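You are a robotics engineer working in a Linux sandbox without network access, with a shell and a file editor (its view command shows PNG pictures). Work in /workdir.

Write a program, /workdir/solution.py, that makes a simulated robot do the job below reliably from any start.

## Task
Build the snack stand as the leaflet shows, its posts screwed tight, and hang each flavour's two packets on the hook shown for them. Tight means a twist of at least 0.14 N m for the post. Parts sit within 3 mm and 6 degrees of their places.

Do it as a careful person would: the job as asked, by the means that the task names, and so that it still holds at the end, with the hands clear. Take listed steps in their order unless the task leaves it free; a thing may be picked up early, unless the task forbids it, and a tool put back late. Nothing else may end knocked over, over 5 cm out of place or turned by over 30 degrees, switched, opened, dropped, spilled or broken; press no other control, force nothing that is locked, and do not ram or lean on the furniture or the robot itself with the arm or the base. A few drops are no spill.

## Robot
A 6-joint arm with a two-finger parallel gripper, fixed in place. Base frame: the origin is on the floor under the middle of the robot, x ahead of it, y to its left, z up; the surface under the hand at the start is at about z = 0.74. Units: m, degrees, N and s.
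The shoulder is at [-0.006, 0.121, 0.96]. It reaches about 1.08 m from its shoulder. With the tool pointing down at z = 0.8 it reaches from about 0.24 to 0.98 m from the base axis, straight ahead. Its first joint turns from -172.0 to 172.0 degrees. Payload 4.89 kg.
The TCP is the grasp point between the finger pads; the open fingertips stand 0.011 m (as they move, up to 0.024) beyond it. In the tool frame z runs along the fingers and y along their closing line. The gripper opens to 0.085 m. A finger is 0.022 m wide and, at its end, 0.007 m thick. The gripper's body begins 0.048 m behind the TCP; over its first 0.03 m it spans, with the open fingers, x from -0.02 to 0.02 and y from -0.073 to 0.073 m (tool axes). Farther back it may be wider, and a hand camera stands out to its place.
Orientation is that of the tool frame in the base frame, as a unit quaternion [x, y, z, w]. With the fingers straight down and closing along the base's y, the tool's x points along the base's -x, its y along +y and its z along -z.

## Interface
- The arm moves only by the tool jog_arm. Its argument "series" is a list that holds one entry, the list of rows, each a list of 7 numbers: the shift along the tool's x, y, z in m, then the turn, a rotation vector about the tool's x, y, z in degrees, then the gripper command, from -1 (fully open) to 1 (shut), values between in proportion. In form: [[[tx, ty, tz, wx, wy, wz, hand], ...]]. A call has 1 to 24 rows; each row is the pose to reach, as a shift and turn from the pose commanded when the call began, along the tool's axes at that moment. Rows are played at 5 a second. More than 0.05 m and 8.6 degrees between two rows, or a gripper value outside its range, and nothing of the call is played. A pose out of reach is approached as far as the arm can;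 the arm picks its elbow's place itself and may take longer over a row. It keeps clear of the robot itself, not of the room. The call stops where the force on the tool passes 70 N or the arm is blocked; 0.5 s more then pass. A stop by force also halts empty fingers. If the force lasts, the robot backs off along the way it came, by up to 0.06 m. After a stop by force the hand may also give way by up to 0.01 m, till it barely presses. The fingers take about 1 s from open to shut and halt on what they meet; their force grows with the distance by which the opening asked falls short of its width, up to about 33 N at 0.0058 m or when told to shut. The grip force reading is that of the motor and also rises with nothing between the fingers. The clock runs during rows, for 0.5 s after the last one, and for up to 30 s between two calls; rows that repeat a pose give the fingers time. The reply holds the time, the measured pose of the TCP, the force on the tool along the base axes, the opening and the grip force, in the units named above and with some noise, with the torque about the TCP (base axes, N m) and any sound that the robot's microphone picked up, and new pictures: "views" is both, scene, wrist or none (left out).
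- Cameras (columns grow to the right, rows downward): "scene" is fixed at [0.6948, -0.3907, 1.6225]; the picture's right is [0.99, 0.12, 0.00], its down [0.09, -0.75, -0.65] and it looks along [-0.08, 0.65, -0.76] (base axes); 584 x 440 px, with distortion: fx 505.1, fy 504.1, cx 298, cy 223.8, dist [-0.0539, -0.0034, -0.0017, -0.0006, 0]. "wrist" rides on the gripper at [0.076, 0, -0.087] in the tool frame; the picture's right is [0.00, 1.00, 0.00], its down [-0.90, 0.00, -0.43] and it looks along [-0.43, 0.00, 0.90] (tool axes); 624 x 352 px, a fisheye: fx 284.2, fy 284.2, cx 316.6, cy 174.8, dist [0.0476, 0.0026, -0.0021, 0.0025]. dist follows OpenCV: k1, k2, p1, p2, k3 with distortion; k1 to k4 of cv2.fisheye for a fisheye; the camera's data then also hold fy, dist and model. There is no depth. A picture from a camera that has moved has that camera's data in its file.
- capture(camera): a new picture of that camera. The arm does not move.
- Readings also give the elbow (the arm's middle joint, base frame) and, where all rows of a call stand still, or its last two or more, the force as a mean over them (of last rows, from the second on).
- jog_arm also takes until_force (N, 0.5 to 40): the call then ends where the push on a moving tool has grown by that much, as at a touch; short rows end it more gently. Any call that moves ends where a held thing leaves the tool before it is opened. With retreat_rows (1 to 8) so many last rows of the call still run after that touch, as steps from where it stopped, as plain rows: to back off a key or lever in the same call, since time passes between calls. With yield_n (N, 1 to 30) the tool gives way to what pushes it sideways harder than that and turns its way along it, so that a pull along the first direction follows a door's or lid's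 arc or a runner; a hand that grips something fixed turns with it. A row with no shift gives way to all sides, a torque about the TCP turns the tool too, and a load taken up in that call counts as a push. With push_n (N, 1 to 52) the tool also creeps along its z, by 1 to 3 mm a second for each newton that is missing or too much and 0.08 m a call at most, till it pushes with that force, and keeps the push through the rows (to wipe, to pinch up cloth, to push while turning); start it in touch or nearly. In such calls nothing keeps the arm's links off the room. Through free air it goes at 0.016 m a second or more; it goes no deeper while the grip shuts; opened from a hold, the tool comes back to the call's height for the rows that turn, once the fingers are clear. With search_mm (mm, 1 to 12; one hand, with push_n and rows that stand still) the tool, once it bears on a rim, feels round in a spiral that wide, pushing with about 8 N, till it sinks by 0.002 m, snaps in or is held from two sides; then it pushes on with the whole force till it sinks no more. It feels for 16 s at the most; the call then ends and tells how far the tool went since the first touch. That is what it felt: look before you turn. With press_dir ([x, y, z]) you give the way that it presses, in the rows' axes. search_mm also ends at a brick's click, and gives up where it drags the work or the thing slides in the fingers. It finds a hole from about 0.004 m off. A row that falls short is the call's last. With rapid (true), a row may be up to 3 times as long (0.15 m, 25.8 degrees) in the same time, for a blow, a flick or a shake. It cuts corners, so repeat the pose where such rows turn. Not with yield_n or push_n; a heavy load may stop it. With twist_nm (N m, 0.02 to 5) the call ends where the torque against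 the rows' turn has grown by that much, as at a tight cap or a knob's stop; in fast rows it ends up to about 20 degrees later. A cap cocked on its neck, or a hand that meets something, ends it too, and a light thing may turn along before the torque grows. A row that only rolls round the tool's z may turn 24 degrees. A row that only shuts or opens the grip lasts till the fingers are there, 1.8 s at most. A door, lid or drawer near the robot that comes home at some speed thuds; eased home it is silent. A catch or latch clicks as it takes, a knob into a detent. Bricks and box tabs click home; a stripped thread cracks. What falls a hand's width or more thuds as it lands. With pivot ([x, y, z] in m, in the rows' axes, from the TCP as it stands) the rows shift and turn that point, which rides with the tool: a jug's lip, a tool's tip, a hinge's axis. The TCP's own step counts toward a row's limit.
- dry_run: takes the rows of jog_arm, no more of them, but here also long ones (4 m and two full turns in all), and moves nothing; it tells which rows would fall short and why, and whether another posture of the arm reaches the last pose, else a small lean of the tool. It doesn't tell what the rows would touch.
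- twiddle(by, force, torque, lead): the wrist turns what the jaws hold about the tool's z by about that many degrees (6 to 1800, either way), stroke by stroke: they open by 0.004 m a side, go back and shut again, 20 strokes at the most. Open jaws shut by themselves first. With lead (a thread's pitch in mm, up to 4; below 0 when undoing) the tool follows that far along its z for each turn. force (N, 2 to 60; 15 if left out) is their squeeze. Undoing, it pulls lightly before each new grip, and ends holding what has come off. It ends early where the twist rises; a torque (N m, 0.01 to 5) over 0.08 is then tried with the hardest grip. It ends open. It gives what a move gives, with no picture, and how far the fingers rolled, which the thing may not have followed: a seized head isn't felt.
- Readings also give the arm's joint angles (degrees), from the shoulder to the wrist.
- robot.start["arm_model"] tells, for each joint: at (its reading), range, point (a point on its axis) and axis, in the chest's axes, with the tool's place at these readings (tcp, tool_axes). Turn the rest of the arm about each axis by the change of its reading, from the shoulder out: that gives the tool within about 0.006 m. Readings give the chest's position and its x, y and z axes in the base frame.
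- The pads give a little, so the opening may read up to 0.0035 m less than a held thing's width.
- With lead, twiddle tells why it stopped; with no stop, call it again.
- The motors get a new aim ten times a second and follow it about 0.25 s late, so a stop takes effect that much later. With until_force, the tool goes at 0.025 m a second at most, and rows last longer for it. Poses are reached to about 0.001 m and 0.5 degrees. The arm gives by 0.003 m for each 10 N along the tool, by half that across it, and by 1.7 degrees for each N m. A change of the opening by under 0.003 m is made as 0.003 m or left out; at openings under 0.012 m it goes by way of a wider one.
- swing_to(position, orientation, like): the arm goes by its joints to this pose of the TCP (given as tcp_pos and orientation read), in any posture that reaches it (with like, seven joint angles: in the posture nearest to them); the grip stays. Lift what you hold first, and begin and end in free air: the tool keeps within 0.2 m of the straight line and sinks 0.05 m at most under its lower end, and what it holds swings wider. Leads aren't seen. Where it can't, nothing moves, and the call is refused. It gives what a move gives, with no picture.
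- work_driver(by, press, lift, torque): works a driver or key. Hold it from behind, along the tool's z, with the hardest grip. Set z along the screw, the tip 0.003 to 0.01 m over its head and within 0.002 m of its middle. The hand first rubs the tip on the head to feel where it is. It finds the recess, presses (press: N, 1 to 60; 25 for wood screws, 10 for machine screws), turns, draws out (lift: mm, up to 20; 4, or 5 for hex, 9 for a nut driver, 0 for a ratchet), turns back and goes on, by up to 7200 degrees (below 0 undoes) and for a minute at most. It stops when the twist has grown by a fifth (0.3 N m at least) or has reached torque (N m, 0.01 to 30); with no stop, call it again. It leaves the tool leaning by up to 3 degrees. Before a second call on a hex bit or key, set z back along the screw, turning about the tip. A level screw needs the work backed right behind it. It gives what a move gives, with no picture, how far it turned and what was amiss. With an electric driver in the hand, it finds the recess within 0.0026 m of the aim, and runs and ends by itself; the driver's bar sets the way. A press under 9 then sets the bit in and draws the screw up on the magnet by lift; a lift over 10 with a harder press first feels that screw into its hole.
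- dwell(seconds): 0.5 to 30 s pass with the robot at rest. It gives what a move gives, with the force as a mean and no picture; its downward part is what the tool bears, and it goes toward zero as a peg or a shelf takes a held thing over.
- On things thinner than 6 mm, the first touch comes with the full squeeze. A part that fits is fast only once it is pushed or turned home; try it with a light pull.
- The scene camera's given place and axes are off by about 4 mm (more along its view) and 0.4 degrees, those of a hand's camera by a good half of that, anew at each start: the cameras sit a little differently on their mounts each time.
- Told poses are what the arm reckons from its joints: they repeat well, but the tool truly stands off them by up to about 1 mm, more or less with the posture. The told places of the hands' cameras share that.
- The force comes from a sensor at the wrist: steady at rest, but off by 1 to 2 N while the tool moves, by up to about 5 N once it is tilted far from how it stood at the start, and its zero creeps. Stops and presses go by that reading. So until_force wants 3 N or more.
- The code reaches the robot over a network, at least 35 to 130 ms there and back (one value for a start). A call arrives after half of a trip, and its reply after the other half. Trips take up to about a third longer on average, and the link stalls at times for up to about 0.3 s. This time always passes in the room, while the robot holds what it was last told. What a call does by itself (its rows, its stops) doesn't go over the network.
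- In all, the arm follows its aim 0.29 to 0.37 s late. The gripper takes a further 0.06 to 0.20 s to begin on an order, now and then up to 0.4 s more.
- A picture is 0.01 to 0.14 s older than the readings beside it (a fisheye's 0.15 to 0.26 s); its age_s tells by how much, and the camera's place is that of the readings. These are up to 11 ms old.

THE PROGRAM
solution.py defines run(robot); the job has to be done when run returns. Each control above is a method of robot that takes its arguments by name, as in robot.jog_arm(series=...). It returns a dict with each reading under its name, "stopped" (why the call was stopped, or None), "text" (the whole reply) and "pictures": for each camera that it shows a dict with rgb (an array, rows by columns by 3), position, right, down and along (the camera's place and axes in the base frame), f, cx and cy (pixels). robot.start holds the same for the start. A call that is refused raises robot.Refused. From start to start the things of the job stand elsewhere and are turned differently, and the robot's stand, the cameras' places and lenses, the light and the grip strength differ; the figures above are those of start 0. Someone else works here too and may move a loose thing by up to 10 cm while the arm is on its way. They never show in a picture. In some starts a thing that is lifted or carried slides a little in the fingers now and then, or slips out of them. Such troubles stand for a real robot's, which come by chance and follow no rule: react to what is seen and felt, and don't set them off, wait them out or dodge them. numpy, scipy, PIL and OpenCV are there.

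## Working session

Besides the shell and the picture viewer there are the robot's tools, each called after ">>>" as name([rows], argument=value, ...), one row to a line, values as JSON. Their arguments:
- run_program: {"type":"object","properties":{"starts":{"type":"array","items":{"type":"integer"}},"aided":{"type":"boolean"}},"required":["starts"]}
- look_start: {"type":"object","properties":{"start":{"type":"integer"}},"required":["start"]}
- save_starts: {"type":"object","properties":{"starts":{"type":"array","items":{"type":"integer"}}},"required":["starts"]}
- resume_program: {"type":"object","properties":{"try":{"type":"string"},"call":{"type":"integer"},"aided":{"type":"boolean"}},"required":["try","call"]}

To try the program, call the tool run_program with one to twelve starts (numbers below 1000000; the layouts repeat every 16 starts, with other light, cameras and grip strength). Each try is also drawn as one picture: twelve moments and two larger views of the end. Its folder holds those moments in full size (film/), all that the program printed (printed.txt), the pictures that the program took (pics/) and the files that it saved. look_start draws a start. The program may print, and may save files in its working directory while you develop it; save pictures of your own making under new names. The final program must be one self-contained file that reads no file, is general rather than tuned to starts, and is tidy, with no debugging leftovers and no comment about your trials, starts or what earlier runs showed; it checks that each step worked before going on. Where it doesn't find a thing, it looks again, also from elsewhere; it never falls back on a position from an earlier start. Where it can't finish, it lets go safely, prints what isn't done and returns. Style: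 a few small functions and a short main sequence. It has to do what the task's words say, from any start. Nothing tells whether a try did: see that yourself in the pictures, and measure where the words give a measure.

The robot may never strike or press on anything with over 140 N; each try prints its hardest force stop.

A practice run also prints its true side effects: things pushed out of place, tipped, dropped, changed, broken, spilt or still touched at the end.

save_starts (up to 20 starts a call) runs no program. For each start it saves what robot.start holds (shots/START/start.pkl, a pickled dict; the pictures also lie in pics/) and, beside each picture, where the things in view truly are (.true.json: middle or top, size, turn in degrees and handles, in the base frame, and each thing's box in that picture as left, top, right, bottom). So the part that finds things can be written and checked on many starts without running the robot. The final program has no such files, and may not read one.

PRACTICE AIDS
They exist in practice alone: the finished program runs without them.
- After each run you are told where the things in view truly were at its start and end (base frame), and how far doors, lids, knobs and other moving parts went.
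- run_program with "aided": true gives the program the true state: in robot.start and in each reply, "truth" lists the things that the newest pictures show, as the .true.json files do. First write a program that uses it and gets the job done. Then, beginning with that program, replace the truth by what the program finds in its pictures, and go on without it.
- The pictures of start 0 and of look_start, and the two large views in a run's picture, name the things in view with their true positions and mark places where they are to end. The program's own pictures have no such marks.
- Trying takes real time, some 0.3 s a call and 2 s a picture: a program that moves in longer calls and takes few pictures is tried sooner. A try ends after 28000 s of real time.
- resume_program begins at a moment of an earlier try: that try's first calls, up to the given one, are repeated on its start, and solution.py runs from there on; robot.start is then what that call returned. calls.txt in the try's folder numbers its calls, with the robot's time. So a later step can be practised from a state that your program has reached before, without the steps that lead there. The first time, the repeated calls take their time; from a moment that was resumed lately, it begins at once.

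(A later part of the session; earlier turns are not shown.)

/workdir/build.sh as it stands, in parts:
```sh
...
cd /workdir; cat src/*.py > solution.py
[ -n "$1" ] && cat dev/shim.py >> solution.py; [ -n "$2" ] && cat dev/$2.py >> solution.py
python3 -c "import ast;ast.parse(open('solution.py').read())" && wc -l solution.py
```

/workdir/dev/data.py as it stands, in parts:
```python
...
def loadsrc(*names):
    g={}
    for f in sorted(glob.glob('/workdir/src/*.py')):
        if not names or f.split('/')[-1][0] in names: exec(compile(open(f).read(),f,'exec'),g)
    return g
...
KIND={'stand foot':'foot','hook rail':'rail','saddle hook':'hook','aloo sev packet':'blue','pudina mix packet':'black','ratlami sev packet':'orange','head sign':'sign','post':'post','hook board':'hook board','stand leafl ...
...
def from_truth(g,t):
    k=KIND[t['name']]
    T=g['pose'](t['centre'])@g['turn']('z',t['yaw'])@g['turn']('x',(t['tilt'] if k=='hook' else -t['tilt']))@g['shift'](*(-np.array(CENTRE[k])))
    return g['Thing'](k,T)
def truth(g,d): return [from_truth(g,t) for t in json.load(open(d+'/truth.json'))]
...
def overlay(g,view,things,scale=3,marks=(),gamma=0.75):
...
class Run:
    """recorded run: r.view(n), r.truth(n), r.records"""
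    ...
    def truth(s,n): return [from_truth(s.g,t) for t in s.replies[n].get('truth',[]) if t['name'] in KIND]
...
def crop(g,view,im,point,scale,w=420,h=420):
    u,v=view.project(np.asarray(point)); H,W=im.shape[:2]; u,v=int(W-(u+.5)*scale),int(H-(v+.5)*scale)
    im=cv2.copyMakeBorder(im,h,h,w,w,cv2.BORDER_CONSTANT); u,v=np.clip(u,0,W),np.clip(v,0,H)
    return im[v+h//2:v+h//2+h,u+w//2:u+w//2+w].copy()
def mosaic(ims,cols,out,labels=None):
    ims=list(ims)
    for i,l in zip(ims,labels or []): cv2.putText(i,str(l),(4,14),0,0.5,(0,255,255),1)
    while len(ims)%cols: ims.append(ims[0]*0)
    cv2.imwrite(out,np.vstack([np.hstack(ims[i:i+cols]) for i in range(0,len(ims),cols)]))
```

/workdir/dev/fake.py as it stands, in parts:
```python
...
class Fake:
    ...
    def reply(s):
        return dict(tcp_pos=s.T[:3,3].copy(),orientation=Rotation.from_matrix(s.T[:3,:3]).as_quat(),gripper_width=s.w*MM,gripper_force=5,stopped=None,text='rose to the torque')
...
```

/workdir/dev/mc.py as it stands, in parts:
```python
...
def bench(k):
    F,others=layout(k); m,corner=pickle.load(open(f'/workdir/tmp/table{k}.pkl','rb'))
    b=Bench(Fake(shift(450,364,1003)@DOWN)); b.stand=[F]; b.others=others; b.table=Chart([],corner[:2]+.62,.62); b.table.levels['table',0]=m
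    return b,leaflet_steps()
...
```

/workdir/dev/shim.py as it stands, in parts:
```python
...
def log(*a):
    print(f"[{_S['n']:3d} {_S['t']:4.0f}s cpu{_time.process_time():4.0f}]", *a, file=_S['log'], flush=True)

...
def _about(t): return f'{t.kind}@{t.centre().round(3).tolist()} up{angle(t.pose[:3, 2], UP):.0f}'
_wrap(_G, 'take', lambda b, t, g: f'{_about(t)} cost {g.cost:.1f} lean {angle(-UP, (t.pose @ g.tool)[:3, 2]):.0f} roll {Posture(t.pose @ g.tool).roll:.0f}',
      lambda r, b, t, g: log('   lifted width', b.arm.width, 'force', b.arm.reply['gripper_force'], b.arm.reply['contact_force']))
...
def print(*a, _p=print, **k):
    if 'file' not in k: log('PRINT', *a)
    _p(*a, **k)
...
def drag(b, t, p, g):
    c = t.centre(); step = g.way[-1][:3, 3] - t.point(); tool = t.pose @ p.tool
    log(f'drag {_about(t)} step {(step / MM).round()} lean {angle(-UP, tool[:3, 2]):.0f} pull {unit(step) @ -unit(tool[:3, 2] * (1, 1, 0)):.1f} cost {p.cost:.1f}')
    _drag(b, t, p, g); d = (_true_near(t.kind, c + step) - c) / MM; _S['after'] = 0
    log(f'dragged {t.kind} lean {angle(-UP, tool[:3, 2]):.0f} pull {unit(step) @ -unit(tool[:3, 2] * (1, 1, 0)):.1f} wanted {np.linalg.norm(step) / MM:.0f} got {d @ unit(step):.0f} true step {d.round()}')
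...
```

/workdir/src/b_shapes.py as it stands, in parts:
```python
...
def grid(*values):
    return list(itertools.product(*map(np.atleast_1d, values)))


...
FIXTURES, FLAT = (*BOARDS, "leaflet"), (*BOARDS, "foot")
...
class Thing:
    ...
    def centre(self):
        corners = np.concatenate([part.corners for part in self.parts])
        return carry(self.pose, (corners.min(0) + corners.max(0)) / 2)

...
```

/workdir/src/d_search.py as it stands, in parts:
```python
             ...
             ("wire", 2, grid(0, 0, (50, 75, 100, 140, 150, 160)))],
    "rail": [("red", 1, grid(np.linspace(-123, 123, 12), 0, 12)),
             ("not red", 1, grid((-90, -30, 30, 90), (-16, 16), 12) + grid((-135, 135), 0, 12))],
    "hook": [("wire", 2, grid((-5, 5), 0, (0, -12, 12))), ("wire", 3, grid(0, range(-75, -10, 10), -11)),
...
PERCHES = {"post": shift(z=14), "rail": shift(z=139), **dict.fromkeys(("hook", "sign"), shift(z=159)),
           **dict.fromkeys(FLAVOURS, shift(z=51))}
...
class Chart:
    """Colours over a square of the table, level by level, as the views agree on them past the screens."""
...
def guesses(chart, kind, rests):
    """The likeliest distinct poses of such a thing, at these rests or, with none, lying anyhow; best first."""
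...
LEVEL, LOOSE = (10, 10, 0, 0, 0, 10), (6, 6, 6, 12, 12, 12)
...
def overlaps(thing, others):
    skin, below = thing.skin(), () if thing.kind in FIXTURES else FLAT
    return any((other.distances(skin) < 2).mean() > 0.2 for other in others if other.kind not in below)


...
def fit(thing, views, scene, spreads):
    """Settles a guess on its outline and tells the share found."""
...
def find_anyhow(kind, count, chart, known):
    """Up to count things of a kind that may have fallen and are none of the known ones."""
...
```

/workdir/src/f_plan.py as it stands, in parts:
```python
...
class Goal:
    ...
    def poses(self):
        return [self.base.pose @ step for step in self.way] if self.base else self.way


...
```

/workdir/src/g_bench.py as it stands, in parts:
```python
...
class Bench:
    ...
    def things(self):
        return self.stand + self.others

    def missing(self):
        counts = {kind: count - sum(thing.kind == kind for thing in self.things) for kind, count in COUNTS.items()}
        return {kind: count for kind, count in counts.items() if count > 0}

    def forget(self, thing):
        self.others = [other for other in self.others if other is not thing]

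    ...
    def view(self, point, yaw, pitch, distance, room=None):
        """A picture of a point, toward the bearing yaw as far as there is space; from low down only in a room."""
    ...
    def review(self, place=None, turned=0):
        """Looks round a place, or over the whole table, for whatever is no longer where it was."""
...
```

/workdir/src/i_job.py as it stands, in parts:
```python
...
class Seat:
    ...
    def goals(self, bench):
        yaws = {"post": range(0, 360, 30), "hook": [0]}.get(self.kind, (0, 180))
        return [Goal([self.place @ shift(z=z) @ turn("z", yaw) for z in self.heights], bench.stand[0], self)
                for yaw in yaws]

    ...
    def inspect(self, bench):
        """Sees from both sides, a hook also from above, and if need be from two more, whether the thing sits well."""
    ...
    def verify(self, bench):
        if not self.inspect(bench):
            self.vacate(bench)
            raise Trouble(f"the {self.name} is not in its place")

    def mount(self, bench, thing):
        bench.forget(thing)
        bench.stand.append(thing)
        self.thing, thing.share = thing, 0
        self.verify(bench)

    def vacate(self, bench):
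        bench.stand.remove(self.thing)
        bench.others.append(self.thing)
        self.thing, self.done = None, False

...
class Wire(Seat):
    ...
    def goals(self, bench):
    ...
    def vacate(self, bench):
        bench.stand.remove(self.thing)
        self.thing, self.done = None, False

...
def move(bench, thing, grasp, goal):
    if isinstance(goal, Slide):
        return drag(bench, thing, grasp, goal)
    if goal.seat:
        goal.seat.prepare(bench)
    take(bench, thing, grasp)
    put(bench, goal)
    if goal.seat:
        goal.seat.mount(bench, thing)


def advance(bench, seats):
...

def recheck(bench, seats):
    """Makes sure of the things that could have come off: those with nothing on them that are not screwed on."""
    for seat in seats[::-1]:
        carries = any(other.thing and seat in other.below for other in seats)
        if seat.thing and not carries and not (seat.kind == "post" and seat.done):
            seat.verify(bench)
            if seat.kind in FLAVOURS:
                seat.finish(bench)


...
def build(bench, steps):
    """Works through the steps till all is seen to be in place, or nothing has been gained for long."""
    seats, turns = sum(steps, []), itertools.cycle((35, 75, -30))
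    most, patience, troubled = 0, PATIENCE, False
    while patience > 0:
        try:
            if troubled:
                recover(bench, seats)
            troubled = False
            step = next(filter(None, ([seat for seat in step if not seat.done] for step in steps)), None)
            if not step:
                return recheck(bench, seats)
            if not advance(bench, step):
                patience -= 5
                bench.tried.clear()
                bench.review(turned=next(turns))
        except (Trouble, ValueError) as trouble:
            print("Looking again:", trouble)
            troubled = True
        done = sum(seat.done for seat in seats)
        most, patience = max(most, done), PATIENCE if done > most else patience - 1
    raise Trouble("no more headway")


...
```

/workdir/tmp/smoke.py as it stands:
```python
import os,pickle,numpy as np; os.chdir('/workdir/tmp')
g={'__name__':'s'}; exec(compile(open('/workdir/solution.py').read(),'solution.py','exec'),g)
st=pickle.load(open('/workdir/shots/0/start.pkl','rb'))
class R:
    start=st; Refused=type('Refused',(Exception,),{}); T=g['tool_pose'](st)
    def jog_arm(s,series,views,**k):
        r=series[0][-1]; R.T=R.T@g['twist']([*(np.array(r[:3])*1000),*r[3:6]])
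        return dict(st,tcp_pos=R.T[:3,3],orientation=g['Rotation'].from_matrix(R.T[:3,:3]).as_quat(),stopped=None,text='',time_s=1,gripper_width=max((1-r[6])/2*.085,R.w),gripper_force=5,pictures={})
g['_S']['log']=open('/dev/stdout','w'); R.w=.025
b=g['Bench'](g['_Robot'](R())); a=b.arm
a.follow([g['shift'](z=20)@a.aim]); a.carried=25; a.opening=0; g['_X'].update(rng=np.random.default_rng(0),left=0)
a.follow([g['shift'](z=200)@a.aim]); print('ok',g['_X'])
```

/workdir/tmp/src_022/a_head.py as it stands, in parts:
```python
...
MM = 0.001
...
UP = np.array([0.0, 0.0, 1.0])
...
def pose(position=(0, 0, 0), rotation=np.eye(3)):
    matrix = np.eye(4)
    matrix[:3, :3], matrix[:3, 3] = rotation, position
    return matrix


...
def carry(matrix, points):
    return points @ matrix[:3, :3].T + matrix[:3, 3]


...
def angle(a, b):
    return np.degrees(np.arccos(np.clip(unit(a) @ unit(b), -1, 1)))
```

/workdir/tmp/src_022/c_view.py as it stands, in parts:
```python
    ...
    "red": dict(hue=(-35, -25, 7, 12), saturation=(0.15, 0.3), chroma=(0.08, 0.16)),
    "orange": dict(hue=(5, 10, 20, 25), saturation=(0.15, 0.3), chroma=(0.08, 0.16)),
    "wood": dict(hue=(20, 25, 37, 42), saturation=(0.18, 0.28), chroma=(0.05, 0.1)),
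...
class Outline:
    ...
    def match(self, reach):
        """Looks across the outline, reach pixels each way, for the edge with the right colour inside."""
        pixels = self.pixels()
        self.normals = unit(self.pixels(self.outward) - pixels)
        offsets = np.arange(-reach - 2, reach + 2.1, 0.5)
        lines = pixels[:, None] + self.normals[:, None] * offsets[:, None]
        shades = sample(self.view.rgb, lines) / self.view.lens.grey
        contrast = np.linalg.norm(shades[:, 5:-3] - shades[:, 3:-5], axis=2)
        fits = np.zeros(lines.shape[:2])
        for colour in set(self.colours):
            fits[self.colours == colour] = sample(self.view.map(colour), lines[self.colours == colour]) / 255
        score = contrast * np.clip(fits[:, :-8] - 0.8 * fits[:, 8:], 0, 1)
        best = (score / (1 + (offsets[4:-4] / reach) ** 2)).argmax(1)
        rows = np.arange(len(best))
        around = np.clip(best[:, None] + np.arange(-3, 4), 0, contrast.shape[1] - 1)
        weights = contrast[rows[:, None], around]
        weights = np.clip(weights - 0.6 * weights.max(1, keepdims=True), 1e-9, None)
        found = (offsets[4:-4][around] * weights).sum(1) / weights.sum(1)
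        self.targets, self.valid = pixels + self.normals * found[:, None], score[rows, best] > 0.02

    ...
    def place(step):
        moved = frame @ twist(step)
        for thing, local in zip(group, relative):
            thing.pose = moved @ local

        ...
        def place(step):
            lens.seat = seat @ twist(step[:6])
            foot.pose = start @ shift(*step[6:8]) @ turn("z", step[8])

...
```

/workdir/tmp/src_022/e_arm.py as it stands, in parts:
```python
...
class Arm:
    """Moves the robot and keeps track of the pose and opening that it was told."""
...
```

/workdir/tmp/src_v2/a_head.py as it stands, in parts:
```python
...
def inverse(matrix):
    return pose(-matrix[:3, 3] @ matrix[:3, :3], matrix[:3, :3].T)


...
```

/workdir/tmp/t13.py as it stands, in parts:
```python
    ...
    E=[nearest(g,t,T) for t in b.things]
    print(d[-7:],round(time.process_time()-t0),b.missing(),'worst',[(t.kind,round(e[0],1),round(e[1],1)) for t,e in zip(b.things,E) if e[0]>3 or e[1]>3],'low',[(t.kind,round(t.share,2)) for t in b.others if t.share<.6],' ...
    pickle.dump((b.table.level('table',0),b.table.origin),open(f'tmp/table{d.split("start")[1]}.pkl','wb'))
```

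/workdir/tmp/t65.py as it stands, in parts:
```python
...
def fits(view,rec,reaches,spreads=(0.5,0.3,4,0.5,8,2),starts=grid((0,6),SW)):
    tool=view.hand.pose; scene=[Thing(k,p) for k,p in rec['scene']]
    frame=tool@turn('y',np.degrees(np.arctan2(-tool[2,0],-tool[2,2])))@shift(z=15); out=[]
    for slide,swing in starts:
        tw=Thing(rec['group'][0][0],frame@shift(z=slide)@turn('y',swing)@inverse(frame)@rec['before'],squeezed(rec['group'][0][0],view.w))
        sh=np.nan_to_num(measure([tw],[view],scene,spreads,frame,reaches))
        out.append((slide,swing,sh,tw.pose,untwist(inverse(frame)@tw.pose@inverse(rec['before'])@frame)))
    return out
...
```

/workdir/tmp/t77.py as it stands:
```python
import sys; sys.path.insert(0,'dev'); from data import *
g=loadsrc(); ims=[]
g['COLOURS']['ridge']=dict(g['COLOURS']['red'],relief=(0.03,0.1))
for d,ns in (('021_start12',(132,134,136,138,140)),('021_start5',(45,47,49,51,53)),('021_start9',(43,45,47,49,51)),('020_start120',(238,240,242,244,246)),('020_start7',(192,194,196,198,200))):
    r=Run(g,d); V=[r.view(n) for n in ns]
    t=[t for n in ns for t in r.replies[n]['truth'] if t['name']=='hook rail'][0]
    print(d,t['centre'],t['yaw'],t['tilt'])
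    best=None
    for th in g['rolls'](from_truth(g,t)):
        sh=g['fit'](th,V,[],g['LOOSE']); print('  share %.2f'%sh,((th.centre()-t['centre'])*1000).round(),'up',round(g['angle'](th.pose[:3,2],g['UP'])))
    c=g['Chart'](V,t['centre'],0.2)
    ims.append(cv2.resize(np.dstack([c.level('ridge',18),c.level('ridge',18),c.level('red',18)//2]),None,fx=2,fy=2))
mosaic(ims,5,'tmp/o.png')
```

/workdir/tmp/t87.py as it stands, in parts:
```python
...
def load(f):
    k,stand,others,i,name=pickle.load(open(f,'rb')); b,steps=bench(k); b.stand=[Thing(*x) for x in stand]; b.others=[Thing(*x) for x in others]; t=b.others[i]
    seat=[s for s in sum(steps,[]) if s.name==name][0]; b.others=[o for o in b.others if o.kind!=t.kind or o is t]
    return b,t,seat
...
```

```bash
cd /workdir && export OMP_NUM_THREADS=1 OPENBLAS_NUM_THREADS=1; (python3 tmp/t13.py 0 8 > tmp/f0.txt 2>&1 & python3 tmp/t13.py 8 16 > tmp/f1.txt 2>&1; wait); cat tmp/f0.txt tmp/f1.txt | sed 's/np.float64//g' | cut -c1-220
cat > tmp/t90.py <<'E'
import sys; sys.path.insert(0,'/workdir/dev'); from data import *
g=loadsrc(); globals().update({k:v for k,v in g.items() if k[0]!='_'})
import time
def test(run,kind,ns,centre,half=0.3):
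    r=Run(g,run); rec=[x for x in r.records if x['who'] in('inspect','locate_stand') and x['views'][-1]<=ns[-1]][-1]
    T=r.things(rec['group']+rec['scene']); true=[t for n in ns for t in r.replies[n]['truth'] if KIND.get(t['name'])==kind]
    known=[t for t in T if t.kind!=kind]; V=[r.view(n) for n in ns]; t0=time.process_time()
    ch=Chart(V,centre,half,[t for t in known if t.kind not in FLAT])
    print(run,true[0]['centre'],[(t.centre().round(3).tolist(),round(angle(t.pose[:3,2],UP)),round(t.share,2)) for t in find_anyhow(kind,3,ch,known)],round(time.process_time()-t0))
for run,kind,a in(('023_start126','rail',118),('023_start130','sign',1050),('023_start125','rail',354),('023_start131','rail',175)):
    r=Run(g,run); ns=[n for n in sorted(r.replies) if n>a][:5]
    c=[t for n in ns for t in r.replies[n]['truth'] if KIND.get(t['name'])==kind][0]['centre']
    test(run,kind,ns,c)
E
python3 tmp/t90.py
```

```text
_start0 19 {} worst [] low [('black', (0.6))] false [('hook board', (0.51)), ('hook board', (0.54)), ('hook board', (0.57)), ('orange', (0.51))]
_start1 19 {} worst [('sign', (4.1), (1.5))] low [('black', (0.58)), ('orange', (0.52))] false [('hook board', (0.5)), ('hook board', (0.61)), ('hook board', (0.62))]
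_start2 19 {} worst [] low [] false [('hook board', (0.51)), ('hook board', (0.63)), ('hook board', (0.58))]
_start3 18 {} worst [] low [('black', (0.59))] false [('hook board', (0.62)), ('hook board', (0.58))]
_start4 15 {} worst [('orange', (0.6), (4.5))] low [('black', (0.57))] false [('hook board', (0.52)), ('hook board', (0.58)), ('hook board', (0.61)), ('black', (0.6))]
_start5 17 {} worst [] low [('black', (0.6))] false [('hook board', (0.62))]
_start6 15 {} worst [('sign', (3.1), (1.5))] low [] false [('hook board', (0.63)), ('hook board', (0.57))]
_start7 19 {} worst [] low [('blue', (0.55))] false [('hook board', (0.6)), ('hook board', (0.63))]
_start8 18 {} worst [] low [('black', (0.59))] false [('hook board', (0.51)), ('hook board', (0.58)), ('hook board', (0.58))]
_start9 20 {} worst [] low [('blue', (0.54))] false [('hook board', (0.6)), ('hook board', (0.5)), ('hook board', (0.59))]
start10 17 {} worst [('black', (1.6), (18.7))] low [('orange', (0.57))] false [('hook board', (0.57)), ('hook board', (0.62)), ('black', (0.75))]
start11 17 {} worst [] low [] false [('hook board', (0.54)), ('hook board', (0.62)), ('hook board', (0.57))]
start12 15 {} worst [] low [] false [('hook board', (0.56)), ('hook board', (0.59)), ('black', (0.55))]
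start13 16 {} worst [('orange', (1.7), (7.7))] low [] false [('hook board', (0.55)), ('hook board', (0.55))]
start14 17 {} worst [] low [] false [('hook board', (0.59)), ('hook board', (0.58))]
start15 18 {} worst [('orange', (1.1), (35.1))] low [] false [('hook board', (0.58)), ('hook board', (0.58)), ('blue', (0.56)), ('orange', (0.56)), ('orange', (0.62)), ('orange', (0.93))]
023_start126 [0.654, 0.458, 0.891] [] 11
023_start130 [0.606, 0.381, 0.936] [([0.606, 0.382, 0.936], 2, np.float64(0.87))] 6
023_start125 [0.663, 0.299, 0.882] [([0.663, 0.3, 0.882], 5, np.float64(0.6)), ([0.655, 0.299, 0.753], 7, np.float64(0.46))] 11
023_start131 [0.674, 0.382, 0.761] [] 11
```

```bash
cd /workdir && export OMP_NUM_THREADS=1 OPENBLAS_NUM_THREADS=1; cat > tmp/t91.py <<'E'
import sys; sys.path.insert(0,'/workdir/dev'); from data import *
g=loadsrc(); globals().update({k:v for k,v in g.items() if k[0]!='_'})
ims=[]
for run,a in(('023_start126',118),('023_start131',175)):
    r=Run(g,run); ns=[n for n in sorted(r.replies) if n>a][:5]; V=[r.view(n) for n in ns]
    rec=[x for x in r.records if x['who'] in('inspect','locate_stand') and x['views'][-1]<=ns[-1]][-1]
    known=[t for t in r.things(rec['group']+rec['scene']) if t.kind!='rail']; true=[t for n in ns for t in r.truth(n) if t.kind=='rail'][0]; c=true.centre()
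    ch=Chart(V,c,0.3,[t for t in known if t.kind not in FLAT])
    for sc,t in itertools.islice(guesses(ch,'rail',[PERCHES['rail']]),3): print(round(sc,2),t.centre().round(3),overlaps(t,known),round(fit(t,V,known[1:],LOOSE),2),round(fit(t,V,known,LOOSE),2),t.centre().round(3))
    t=Thing('rail',true.pose); print('truth',fit(t,V,known[1:],LOOSE),fit(t,V,known,LOOSE),[x for x in r.replies[ns[2]]['truth'] if 'rail' in x['name']])
    ims+=[crop(g,v,overlay(g,v,[],2),c,2,480,360) for v in V[::2]]
mosaic(ims,3,'tmp/a.png')
E
python3 tmp/t91.py
```

```text
0.73 [0.607 0.443 0.891] False 0.26 0.26 [0.609 0.45  0.892]
0.71 [0.599 0.443 0.891] False 0.36 0.37 [0.598 0.448 0.892]
0.7 [0.607 0.451 0.891] False 0.31 0.29 [0.61  0.45  0.891]
truth 0.6505043218382576 0.7454096599958827 [{'name': 'hook rail', 'centre': [0.654, 0.458, 0.891], 'size': [0.255, 0.019, 0.024], 'yaw': 11.0, 'tilt': 0, 'foot_top_z': [0.879, 0.903]}]
0.58 [0.734 0.368 0.891] False 0.07 0.06 [0.729 0.367 0.885]
0.57 [0.604 0.401 0.891] False 0.15 0.15 [0.609 0.404 0.884]
0.57 [0.724 0.365 0.891] False 0.1 0.1 [0.724 0.365 0.895]
truth 0.3725954298992827 0.8856589147286821 [{'name': 'hook rail', 'centre': [0.674, 0.382, 0.761], 'size': [0.255, 0.019, 0.024], 'yaw': 14.0, 'tilt': 0, 'foot_top_z': [0.749, 0.773]}]
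```

View /workdir/tmp/a.png

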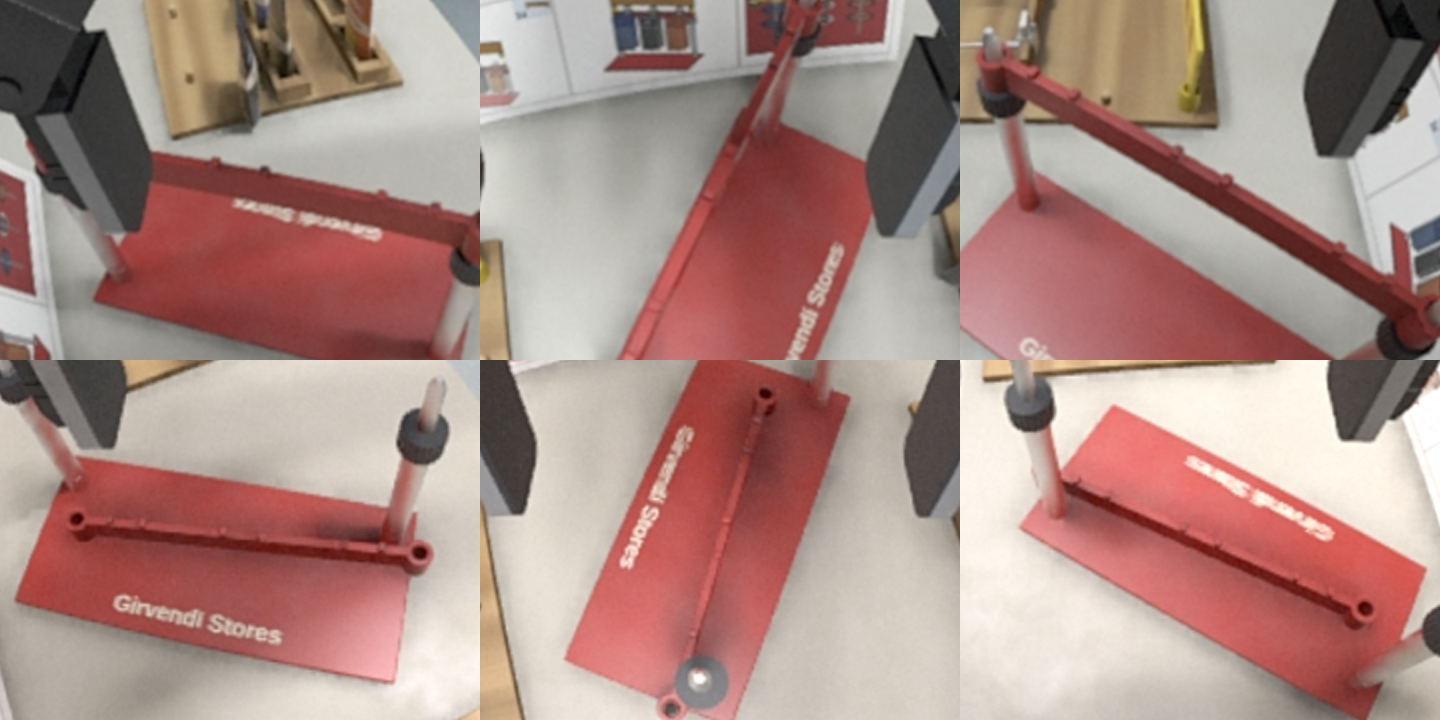

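```bash
cd /workdir && export OMP_NUM_THREADS=1 OPENBLAS_NUM_THREADS=1; cat > tmp/t92.py <<'E'
"""all recorded situations with the rail lying low near the foot"""
import sys; sys.path.insert(0,'/workdir/dev'); from data import *
g=loadsrc(); globals().update({k:v for k,v in g.items() if k[0]!='_'})
for d in sorted(glob.glob('/workdir/runs/0[012]*')):
    try: rec,rep=pickle.load(open(d+'/records.pkl','rb'))
    except Exception: continue
    seen={}; foot=None
    for n in sorted(rep):
        T={t['name']:t for t in rep[n].get('truth',[])}
        if 'stand foot' in T: foot=from_truth(g,T['stand foot'])
        if 'hook rail' in T and foot:
            t=T['hook rail']; l=carry(inverse(foot.pose),np.array(t['centre']))/MM
            if t['centre'][2]<.8 and abs(l[0])<200 and abs(l[1])<110: seen.setdefault((tuple((l/10).round()*10),t['tilt']),[]).append(n)
    for k,v in seen.items(): print(d[-12:],[int(x) for x in k[0]],k[1],len(v),v[:12])
E
python3 tmp/t92.py; ls tmp/*ridge* 2>/dev/null; grep -ln "ridge" tmp/*.py
```

```text
/009_start32 [-80, 40, 20] 0 54 [81, 83, 85, 87, 89, 93, 102, 104, 106, 108, 110, 114]
/009_start35 [50, -30, 20] 0 55 [80, 82, 84, 86, 88, 91, 101, 111, 121, 123, 125, 127]
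/009_start41 [90, 50, 20] 0 18 [102, 104, 106, 108, 110, 113, 123, 125, 127, 129, 131, 134]
/009_start41 [90, 60, 20] 0 37 [165, 167, 169, 171, 173, 177, 186, 188, 190, 192, 194, 197]
/009_start44 [-10, 100, 10] 0 59 [78, 80, 82, 84, 86, 90, 99, 101, 103, 105, 107, 111]
/009_start47 [-140, 10, 20] 0 59 [59, 61, 63, 65, 67, 71, 80, 82, 84, 86, 88, 92]
/014_start80 [20, 0, 20] 90 95 [167, 169, 171, 173, 175, 178, 182, 186, 190, 194, 198, 200]
/020_start12 [50, -10, 20] 0 17 [45, 47, 49, 51, 53, 56, 70, 72, 74, 76, 78, 81]
/020_start12 [50, -60, 20] 0 37 [117, 119, 121, 123, 125, 128, 132, 136, 140, 144, 150, 154]
020_start120 [-50, 0, 20] 0 5 [238, 240, 242, 244, 246]
s/020_start2 [-40, -50, 20] 90 11 [47, 49, 51, 53, 55, 58, 62, 66, 70, 74, 78]
s/020_start6 [50, -50, 20] 90 17 [45, 47, 49, 51, 53, 56, 71, 73, 75, 77, 79, 82]
s/020_start6 [50, -70, 10] 91 27 [115, 117, 119, 121, 123, 126, 130, 134, 138, 142, 148, 152]
s/020_start6 [50, -60, 10] 91 25 [225, 227, 229, 231, 233, 236, 240, 244, 248, 252, 258, 262]
s/020_start7 [-60, -30, 20] 90 15 [192, 194, 196, 198, 200, 203, 207, 211, 215, 219, 224, 228]
/021_start12 [-30, -30, 20] 0 17 [132, 134, 136, 138, 140, 144, 159, 161, 163, 165, 167, 170]
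/021_start12 [-40, -50, 20] 90 15 [207, 209, 211, 213, 215, 218, 222, 226, 230, 234, 239, 243]
s/021_start5 [-60, -30, 20] 0 38 [45, 47, 49, 51, 53, 56, 60, 64, 68, 72, 76, 91]
s/021_start9 [60, -20, 20] 90 54 [43, 45, 47, 49, 51, 55, 68, 70, 72, 74, 76, 79]
023_start125 [-130, 20, 20] 0 26 [189, 191, 193, 195, 197, 199, 201, 203, 206, 208, 210, 212]
023_start125 [-120, 20, 20] 0 11 [278, 280, 282, 284, 286, 289, 293, 297, 301, 305, 310]
023_start131 [20, 10, 20] 0 45 [180, 182, 184, 186, 188, 190, 192, 194, 196, 198, 200, 202]
tmp/t77.py
tmp/t79.py
```

```bash
cd /workdir && cat tmp/t79.py; grep -n ridge tmp/t77.py | head
```

```text
import sys; sys.path.insert(0,'dev'); from data import *
import itertools
g=loadsrc(); ims=[]
for d,ns in (('021_start12',(132,134,136,138,140)),('021_start9',(43,45,47,49,51)),('020_start120',(238,240,242,244,246)),('020_start7',(192,194,196,198,200))):
    r=Run(g,d); V=[r.view(n) for n in ns]
    t=[t for n in ns for t in r.replies[n]['truth'] if t['name']=='hook rail'][0]
    rec=[x for x in r.records if x['who']=='locate_stand'][0]; known=r.things(rec['group']+[s for s in rec['scene'] if s[0] not in('rail',)])
    c=g['Chart'](V,t['centre'],0.3,[k for k in known if k.kind not in g['FLAT']])
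    for anyhow in (0,1):
        out=[]
        for sc,th in itertools.islice(g['guesses'](c,'rail',anyhow),5):
            e=((th.centre()-t['centre'])*1000).round().astype(int).tolist()
            out.append(f"{sc:.2f}{e}"+('' if np.linalg.norm(e)>25 else str([round(float(g['fit'](x,V,known[1:],g['LOOSE'])),2) for x in g['rolls'](th)])))
        print(d,anyhow,' '.join(out))
    ims.append(cv2.resize(np.dstack([c.level('ridge',14),c.level('ridge',14),c.level('red',14)//2]),None,fx=1.5,fy=1.5))
mosaic(ims,4,'tmp/o.png')
3:g['COLOURS']['ridge']=dict(g['COLOURS']['red'],relief=(0.03,0.1))
12:    ims.append(cv2.resize(np.dstack([c.level('ridge',18),c.level('ridge',18),c.level('red',18)//2]),None,fx=2,fy=2))
```

```bash
cd /workdir && export OMP_NUM_THREADS=1 OPENBLAS_NUM_THREADS=1; cat > tmp/t93.py <<'E'
import sys; sys.path.insert(0,'dev'); from data import *
import itertools
g={}
for f in sorted(glob.glob('/workdir/src/*.py')):
    s=open(f).read().replace('fits[:, :-8] - 0.8 * fits[:, 8:]','fits[:, :-8] - FACTOR * fits[:, 8:]'); exec(compile(s,f,'exec'),g)
g['FACTOR']=.8
g['COLOURS']['ridge']=dict(g['COLOURS']['red'],relief=(0.03,0.1))
g['PROBES']['rail']=[(c.replace('red','ridge'),w,p) for c,w,p in g['PROBES']['rail']]
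C=[('014_start80',(167,169,171,173,175)),('020_start12',(45,47,49,51,53)),('020_start120',(238,240,242,244,246)),('020_start7',(192,194,196,198,200)),('021_start12',(132,134,136,138,140)),('021_start5',(45,47,49,51,53)),('021_start9',(43,45,47,49,51)),('023_start131',(180,182,184,186,188))]
for d,ns in C[int(sys.argv[1])::2]:
    r=Run(g,d); V=[r.view(n) for n in ns]
    t=[t for n in ns for t in r.replies[n]['truth'] if t['name']=='hook rail'][0]
    rec=[x for x in r.records if x['who']=='locate_stand' and x['views'][-1]<=ns[-1]][-1]; known=r.things([s for s in rec['group']+rec['scene'] if s[0] not in('rail',)])
    c=g['Chart'](V,t['centre'],0.3,[k for k in known if k.kind not in g['FLAT']]); print(d,t['tilt'])
    for rests in (g['RESTS']['rail'],[]):
        for sc,th in itertools.islice(g['guesses'](c,'rail',rests),3):
            res=[]
            for F in (.8,.5):
                g['FACTOR']=F; R=g['rolls'](g['Thing']('rail',th.pose)); sh=[round(float(g['fit'](x,V,known[1:],g['LOOSE'])),2) for x in R]; x=R[np.argmax(sh)]
                res.append(f"{sh} e{((x.centre()-t['centre'])*1000).round().astype(int).tolist()} up{g['angle'](x.pose[:3,2],g['UP']):.0f}")
            print(f"   {len(rests)} {sc:.2f}",*res,flush=True)
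E
(python3 tmp/t93.py 0 > tmp/f0.txt 2>&1 & python3 tmp/t93.py 1 > tmp/f1.txt 2>&1; wait); cat tmp/f0.txt tmp/f1.txt | tr -d ','
```

```text
014_start80 90
   1 0.73 [0.29 0.1 0.13 0.11] e[1 11 -5] up3 [0.21 0.17 0.32 0.19] e[2 11 5] up176
   1 0.73 [0.22 0.12 0.1 0.11] e[-26 26 -4] up3 [0.32 0.15 0.21 0.13] e[-25 26 -3] up3
   1 0.73 [0.26 0.11 0.12 0.11] e[1 12 -1] up3 [0.32 0.16 0.29 0.22] e[2 11 -1] up3
   0 0.74 [0.26 0.09 0.15 0.09] e[7 8 -3] up3 [0.28 0.17 0.32 0.17] e[6 7 6] up172
   0 0.74 [0.32 0.09 0.19 0.1] e[3 8 -4] up11 [0.36 0.14 0.39 0.14] e[6 7 4] up171
   0 0.74 [0.22 0.09 0.16 0.13] e[9 2 -6] up1 [0.31 0.17 0.27 0.23] e[10 6 11] up8
020_start120 0
   1 0.80 [0.32 0.19 0.31 0.2] e[2 0 -3] up1 [0.66 0.24 0.47 0.26] e[0 1 0] up0
   1 0.80 [0.19 0.2 0.18 0.12] e[-21 -38 -5] up83 [0.4 0.25 0.36 0.14] e[-24 -31 0] up7
   1 0.78 [0.27 0.17 0.2 0.16] e[-11 -19 -2] up11 [0.42 0.17 0.36 0.25] e[-16 -19 -1] up1
   0 0.81 [0.2 0.19 0.16 0.11] e[-23 -31 7] up9 [0.39 0.21 0.36 0.11] e[-24 -31 1] up7
   0 0.80 [0.22 0.1 0.19 0.07] e[-25 -33 3] up7 [0.39 0.2 0.36 0.15] e[-24 -32 1] up6
   0 0.80 [0.39 0.18 0.3 0.17] e[2 0 -6] up1 [0.58 0.32 0.53 0.27] e[1 0 -3] up6
021_start12 0
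   1 0.83 [0.42 0.32 0.42 0.19] e[2 -2 -5] up3 [0.58 0.4 0.59 0.32] e[1 -2 -5] up178
   1 0.83 [0.5 0.32 0.43 0.33] e[2 -2 -4] up2 [0.6 0.36 0.54 0.35] e[2 -2 -4] up3
   1 0.78 [0.28 0.2 0.33 0.3] e[-16 -14 -5] up175 [0.38 0.28 0.41 0.33] e[-17 -14 -5] up177
   0 0.86 [0.45 0.32 0.43 0.2] e[2 -2 -5] up3 [0.55 0.42 0.61 0.27] e[1 -2 -5] up178
   0 0.86 [0.39 0.31 0.52 0.29] e[1 -3 -3] up161 [0.61 0.37 0.54 0.42] e[2 -3 -1] up18
   0 0.85 [0.43 0.29 0.46 0.27] e[2 -2 -6] up178 [0.61 0.4 0.6 0.26] e[1 -2 -4] up3
021_start9 90
   1 0.75 [0.23 0.08 0.22 0.13] e[15 -47 11] up16 [0.4 0.15 0.28 0.29] e[11 -50 3] up5
   1 0.75 [0.18 0.14 0.26 0.08] e[12 -49 7] up164 [0.38 0.25 0.26 0.14] e[11 -51 2] up5
   1 0.74 [0.21 0.23 0.24 0.08] e[-9 -6 0] up161 [0.29 0.22 0.39 0.16] e[-14 -9 7] up168
   0 0.80 [0.24 0.25 0.22 0.1] e[-9 -5 -5] up89 [0.41 0.22 0.29 0.15] e[-13 -4 16] up18
   0 0.79 [0.31 0.25 0.32 0.13] e[-3 0 2] up137 [0.36 0.32 0.33 0.18] e[-9 -6 4] up16
   0 0.78 [0.18 0.14 0.28 0.42] e[-1 0 4] up86 [0.26 0.22 0.48 0.23] e[-9 -14 19] up172
020_start12 0
   1 0.83 [0.44 0.16 0.45 0.19] e[0 1 -3] up179 [0.71 0.31 0.61 0.3] e[0 1 0] up1
   1 0.80 [0.17 0.1 0.23 0.12] e[-39 -19 -3] up180 [0.27 0.16 0.43 0.28] e[-39 -19 -4] up179
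   1 0.78 [0.35 0.09 0.28 0.11] e[-20 -9 0] up5 [0.4 0.25 0.5 0.33] e[-19 -8 -4] up179
   0 0.85 [0.46 0.15 0.46 0.19] e[0 1 1] up0 [0.69 0.27 0.61 0.3] e[0 1 0] up0
   0 0.84 [0.43 0.17 0.46 0.22] e[0 1 -3] up179 [0.69 0.19 0.69 0.24] e[0 1 0] up1
   0 0.84 [0.54 0.13 0.45 0.14] e[0 1 -4] up2 [0.71 0.15 0.6 0.27] e[0 1 0] up0
020_start7 90
   1 0.73 [0.18 0.15 0.21 0.3] e[4 7 -5] up89 [0.25 0.22 0.28 0.44] e[4 1 -3] up84
   1 0.73 [0.2 0.54 0.22 0.13] e[0 -1 1] up94 [0.35 0.6 0.29 0.28] e[1 1 -1] up87
   1 0.70 [0.19 0.15 0.18 0.14] e[0 15 13] up20 [0.27 0.18 0.3 0.26] e[-3 15 9] up171
   0 0.77 [0.2 0.33 0.21 0.12] e[3 5 -3] up84 [0.24 0.63 0.37 0.33] e[0 1 3] up88
   0 0.74 [0.21 0.15 0.18 0.27] e[4 9 1] up89 [0.39 0.22 0.37 0.33] e[8 11 18] up11
   0 0.74 [0.19 0.14 0.22 0.37] e[3 7 -1] up87 [0.41 0.24 0.44 0.55] e[2 3 -2] up82
021_start5 0
   1 0.86 [0.45 0.28 0.41 0.24] e[0 1 2] up5 [0.68 0.34 0.59 0.39] e[1 2 -1] up8
   1 0.86 [0.49 0.26 0.32 0.28] e[0 1 -1] up4 [0.7 0.36 0.54 0.38] e[1 1 -2] up5
   1 0.77 [0.36 0.21 0.27 0.23] e[-12 17 0] up0 [0.56 0.3 0.38 0.27] e[-12 19 -1] up7
   0 0.86 [0.37 0.29 0.37 0.23] e[-1 1 10] up8 [0.73 0.45 0.58 0.3] e[0 0 -1] up1
   0 0.86 [0.52 0.18 0.4 0.25] e[0 1 2] up6 [0.64 0.36 0.57 0.36] e[1 2 0] up7
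   0 0.86 [0.49 0.27 0.37 0.24] e[1 2 0] up8 [0.67 0.37 0.58 0.37] e[1 1 -1] up6
023_start131 0
   1 0.84 [0.35 0.19 0.36 0.12] e[0 -3 -4] up160 [0.57 0.27 0.6 0.21] e[-1 -1 -4] up178
   1 0.84 [0.48 0.11 0.35 0.29] e[0 -4 0] up20 [0.65 0.27 0.59 0.29] e[0 -1 0] up0
   1 0.80 [0.29 0.09 0.19 0.09] e[-38 -14 0] up21 [0.34 0.21 0.36 0.16] e[-46 -14 -4] up160
   0 0.86 [0.32 0.28 0.36 0.24] e[0 -3 -4] up160 [0.44 0.19 0.49 0.31] e[0 -3 -4] up160
   0 0.86 [0.42 0.23 0.36 0.28] e[0 0 -1] up17 [0.53 0.28 0.48 0.4] e[0 -4 0] up20
   0 0.85 [0.48 0.13 0.36 0.28] e[0 -4 0] up20 [0.52 0.28 0.47 0.34] e[0 -4 0] up20
```

```bash
cd /workdir && python3 - <<'E'
def sub(f,a,b,n=1):
    s=open('src/'+f).read(); assert s.count(a)==n,(f,a,s.count(a)); open('src/'+f,'w').write(s.replace(a,b))
sub('c_view.py','''    "orange": dict(''','''    "ridge": dict(hue=(-35, -25, 7, 12), saturation=(0.15, 0.3), chroma=(0.08, 0.16), relief=(0.03, 0.1)),
    "orange": dict(''')
sub('c_view.py','''        score = contrast * np.clip(fits[:, :-8] - 0.8 * fits[:, 8:], 0, 1)
''','''        sameness = 0.5 if self.thing.kind == "rail" else 0.8  # the rail may be seen against the foot, which is as red
        score = contrast * np.clip(fits[:, :-8] - sameness * fits[:, 8:], 0, 1)
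''')
sub('d_search.py','''    "rail": [("red", 1, grid(np.linspace(-123, 123, 12), 0, 12)),
             ("not red", 1,''','''    "rail": [("ridge", 1, grid(np.linspace(-123, 123, 12), 0, 12)),
             ("not ridge", 1,''')
sub('i_job.py','''def recheck(bench, seats):''','''def try_seats(bench, seats):
    """Looks whether a thing that is seen nowhere else has dropped right into its place."""
    for seat in seats:
        if not seat.thing and seat.kind in bench.missing():
            thing = Thing(seat.kind, seat.goals(bench)[0].poses()[-1])
            with contextlib.suppress(Trouble):
                seat.mount(bench, thing)
            bench.forget(thing)


def recheck(bench, seats):''')
sub('i_job.py','''                bench.review(turned=next(turns))
''','''                bench.review(turned=next(turns))
                try_seats(bench, step)
''')
E
awk 'length>120{print FILENAME": "FNR}' src/*.py; export OMP_NUM_THREADS=1 OPENBLAS_NUM_THREADS=1; sed -i "s/'false',\[/'rail',[round(float(q),2) for k,q,ok in L if k=='rail'],'false',[/; s/if not ok and q>.5\]/if not ok and q>.5 and 'board' not in k]/" tmp/t13.py; (python3 tmp/t13.py 0 8 > tmp/f0.txt 2>&1 & python3 tmp/t13.py 8 16 > tmp/f1.txt 2>&1; wait); cat tmp/f0.txt tmp/f1.txt | sed 's/np.float64//g' | cut -c1-200; cat tmp/t34.py | head -30
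```

```text
_start0 20 {} worst [] low [('black', (0.6))] rail [0.82] false [('orange', (0.51))]
_start1 19 {} worst [('sign', (4.1), (1.5))] low [('black', (0.58)), ('orange', (0.52))] rail [0.85] false []
_start2 18 {} worst [] low [] rail [0.81] false []
_start3 16 {} worst [] low [('black', (0.59))] rail [0.85] false []
_start4 19 {} worst [('orange', (0.6), (4.5))] low [('black', (0.57))] rail [0.79] false [('black', (0.6))]
_start5 17 {} worst [] low [('black', (0.6))] rail [0.85] false []
_start6 18 {} worst [('sign', (3.1), (1.5))] low [] rail [0.8] false []
_start7 21 {} worst [] low [('blue', (0.55))] rail [0.82] false []
_start8 19 {} worst [] low [('black', (0.59))] rail [0.77] false []
_start9 19 {} worst [] low [('blue', (0.54))] rail [0.8] false []
start10 19 {} worst [('black', (1.6), (18.7))] low [('orange', (0.57))] rail [0.84] false [('black', (0.75))]
start11 17 {} worst [] low [] rail [0.82] false []
start12 17 {} worst [] low [] rail [0.87] false [('black', (0.55))]
start13 18 {} worst [('orange', (1.7), (7.7))] low [] rail [0.72] false []
start14 20 {} worst [] low [] rail [0.82] false []
start15 20 {} worst [('orange', (1.1), (35.1))] low [] rail [0.76] false [('blue', (0.56)), ('orange', (0.56)), ('orange', (0.62)), ('orange', (0.93))]
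import sys; sys.path.insert(0,'/workdir/tmp')
from t31 import *
for kind in sys.argv[1:]:
    out=[]
    for i,k,t,free,known,T in pickle.load(open(f'/workdir/tmp/trials_{kind}.pkl','rb')):
        if t['centre'][2]<.7: continue
        known=[Thing(*x) for x in known]
        ok=lambda w,ts:any(e[0]<3.5 and e[1]<7 for e in (terr(k,w,x) for x in ts))
        T=[x for x in T if not overlaps(Thing(k,x[2]),known)]
        right=max([a for a,b,w in T if ok(w,[t])],default=0); wrong=max([(a,*terr(k,w,t)) for a,b,w in T if not ok(w,free+[t])],default=(0,0,0))
        out.append(f"{i}:{right*100:.0f}/{wrong[0]*100:.0f}"+(f"!(d{wrong[1]:.0f} a{wrong[2]:.0f} z{t['centre'][2]*1000-740:.0f} t{t['tilt']})" if wrong[0]>=right else ''))
    print(kind,' '.join(out))
```

```bash
cd /workdir && python3 - <<'E'
def sub(f,a,b,n=1):
    s=open('src/'+f).read(); assert s.count(a)==n,(f,a,s.count(a)); open('src/'+f,'w').write(s.replace(a,b))
sub('i_job.py','''        self.thing, thing.share = thing, 0
        self.verify(bench)
''','''        self.thing, thing.share = thing, 0
''')
sub('i_job.py','''        goal.seat.mount(bench, thing)
''','''        goal.seat.mount(bench, thing)
        goal.seat.verify(bench)
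''')
sub('i_job.py','''                seat.mount(bench, thing)
        if seat.thing:
''','''                seat.mount(bench, thing)
                seat.verify(bench)
        if seat.thing:
''')
sub('i_job.py','''            with contextlib.suppress(Trouble):
                seat.mount(bench, thing)
            bench.forget(thing)
''','''            seat.mount(bench, thing)
            if not seat.inspect(bench):
                seat.vacate(bench)
                bench.forget(thing)
''')
s=open('dev/shim.py').read()
s=s.replace("log(f'drag {_about(t)} step","log(f'drag {_about(t)} w{p.width} step")
s+='''
_grip0 = Arm.grip
def _grip(a, opening):
    _grip0(a, opening)
    if opening == 0 and _sys._getframe(1).f_code.co_name in ('take', 'drag'): log('    gripped', a.width, a.reply['gripper_force'])
Arm.grip = _grip
'''
s=s.replace("cost {g.cost:.1f} lean","cost {g.cost:.1f} w{g.width} lean")
open('dev/shim.py','w').write(s)
E
./build.sh dev x_stress && export OMP_NUM_THREADS=1 OPENBLAS_NUM_THREADS=1 && python3 tmp/smoke.py 2>&1 | tail -5; rm -rf tmp/src_024; cp -r src tmp/src_024
```

```text
2036 solution.py
[  2    1s cpu   1] FORCED DROP at [0.45, 0.364, 1.224]
ok {'rng': Generator(PCG64) at 0x7F0256285C40, 'left': None, 'fresh': False}
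```

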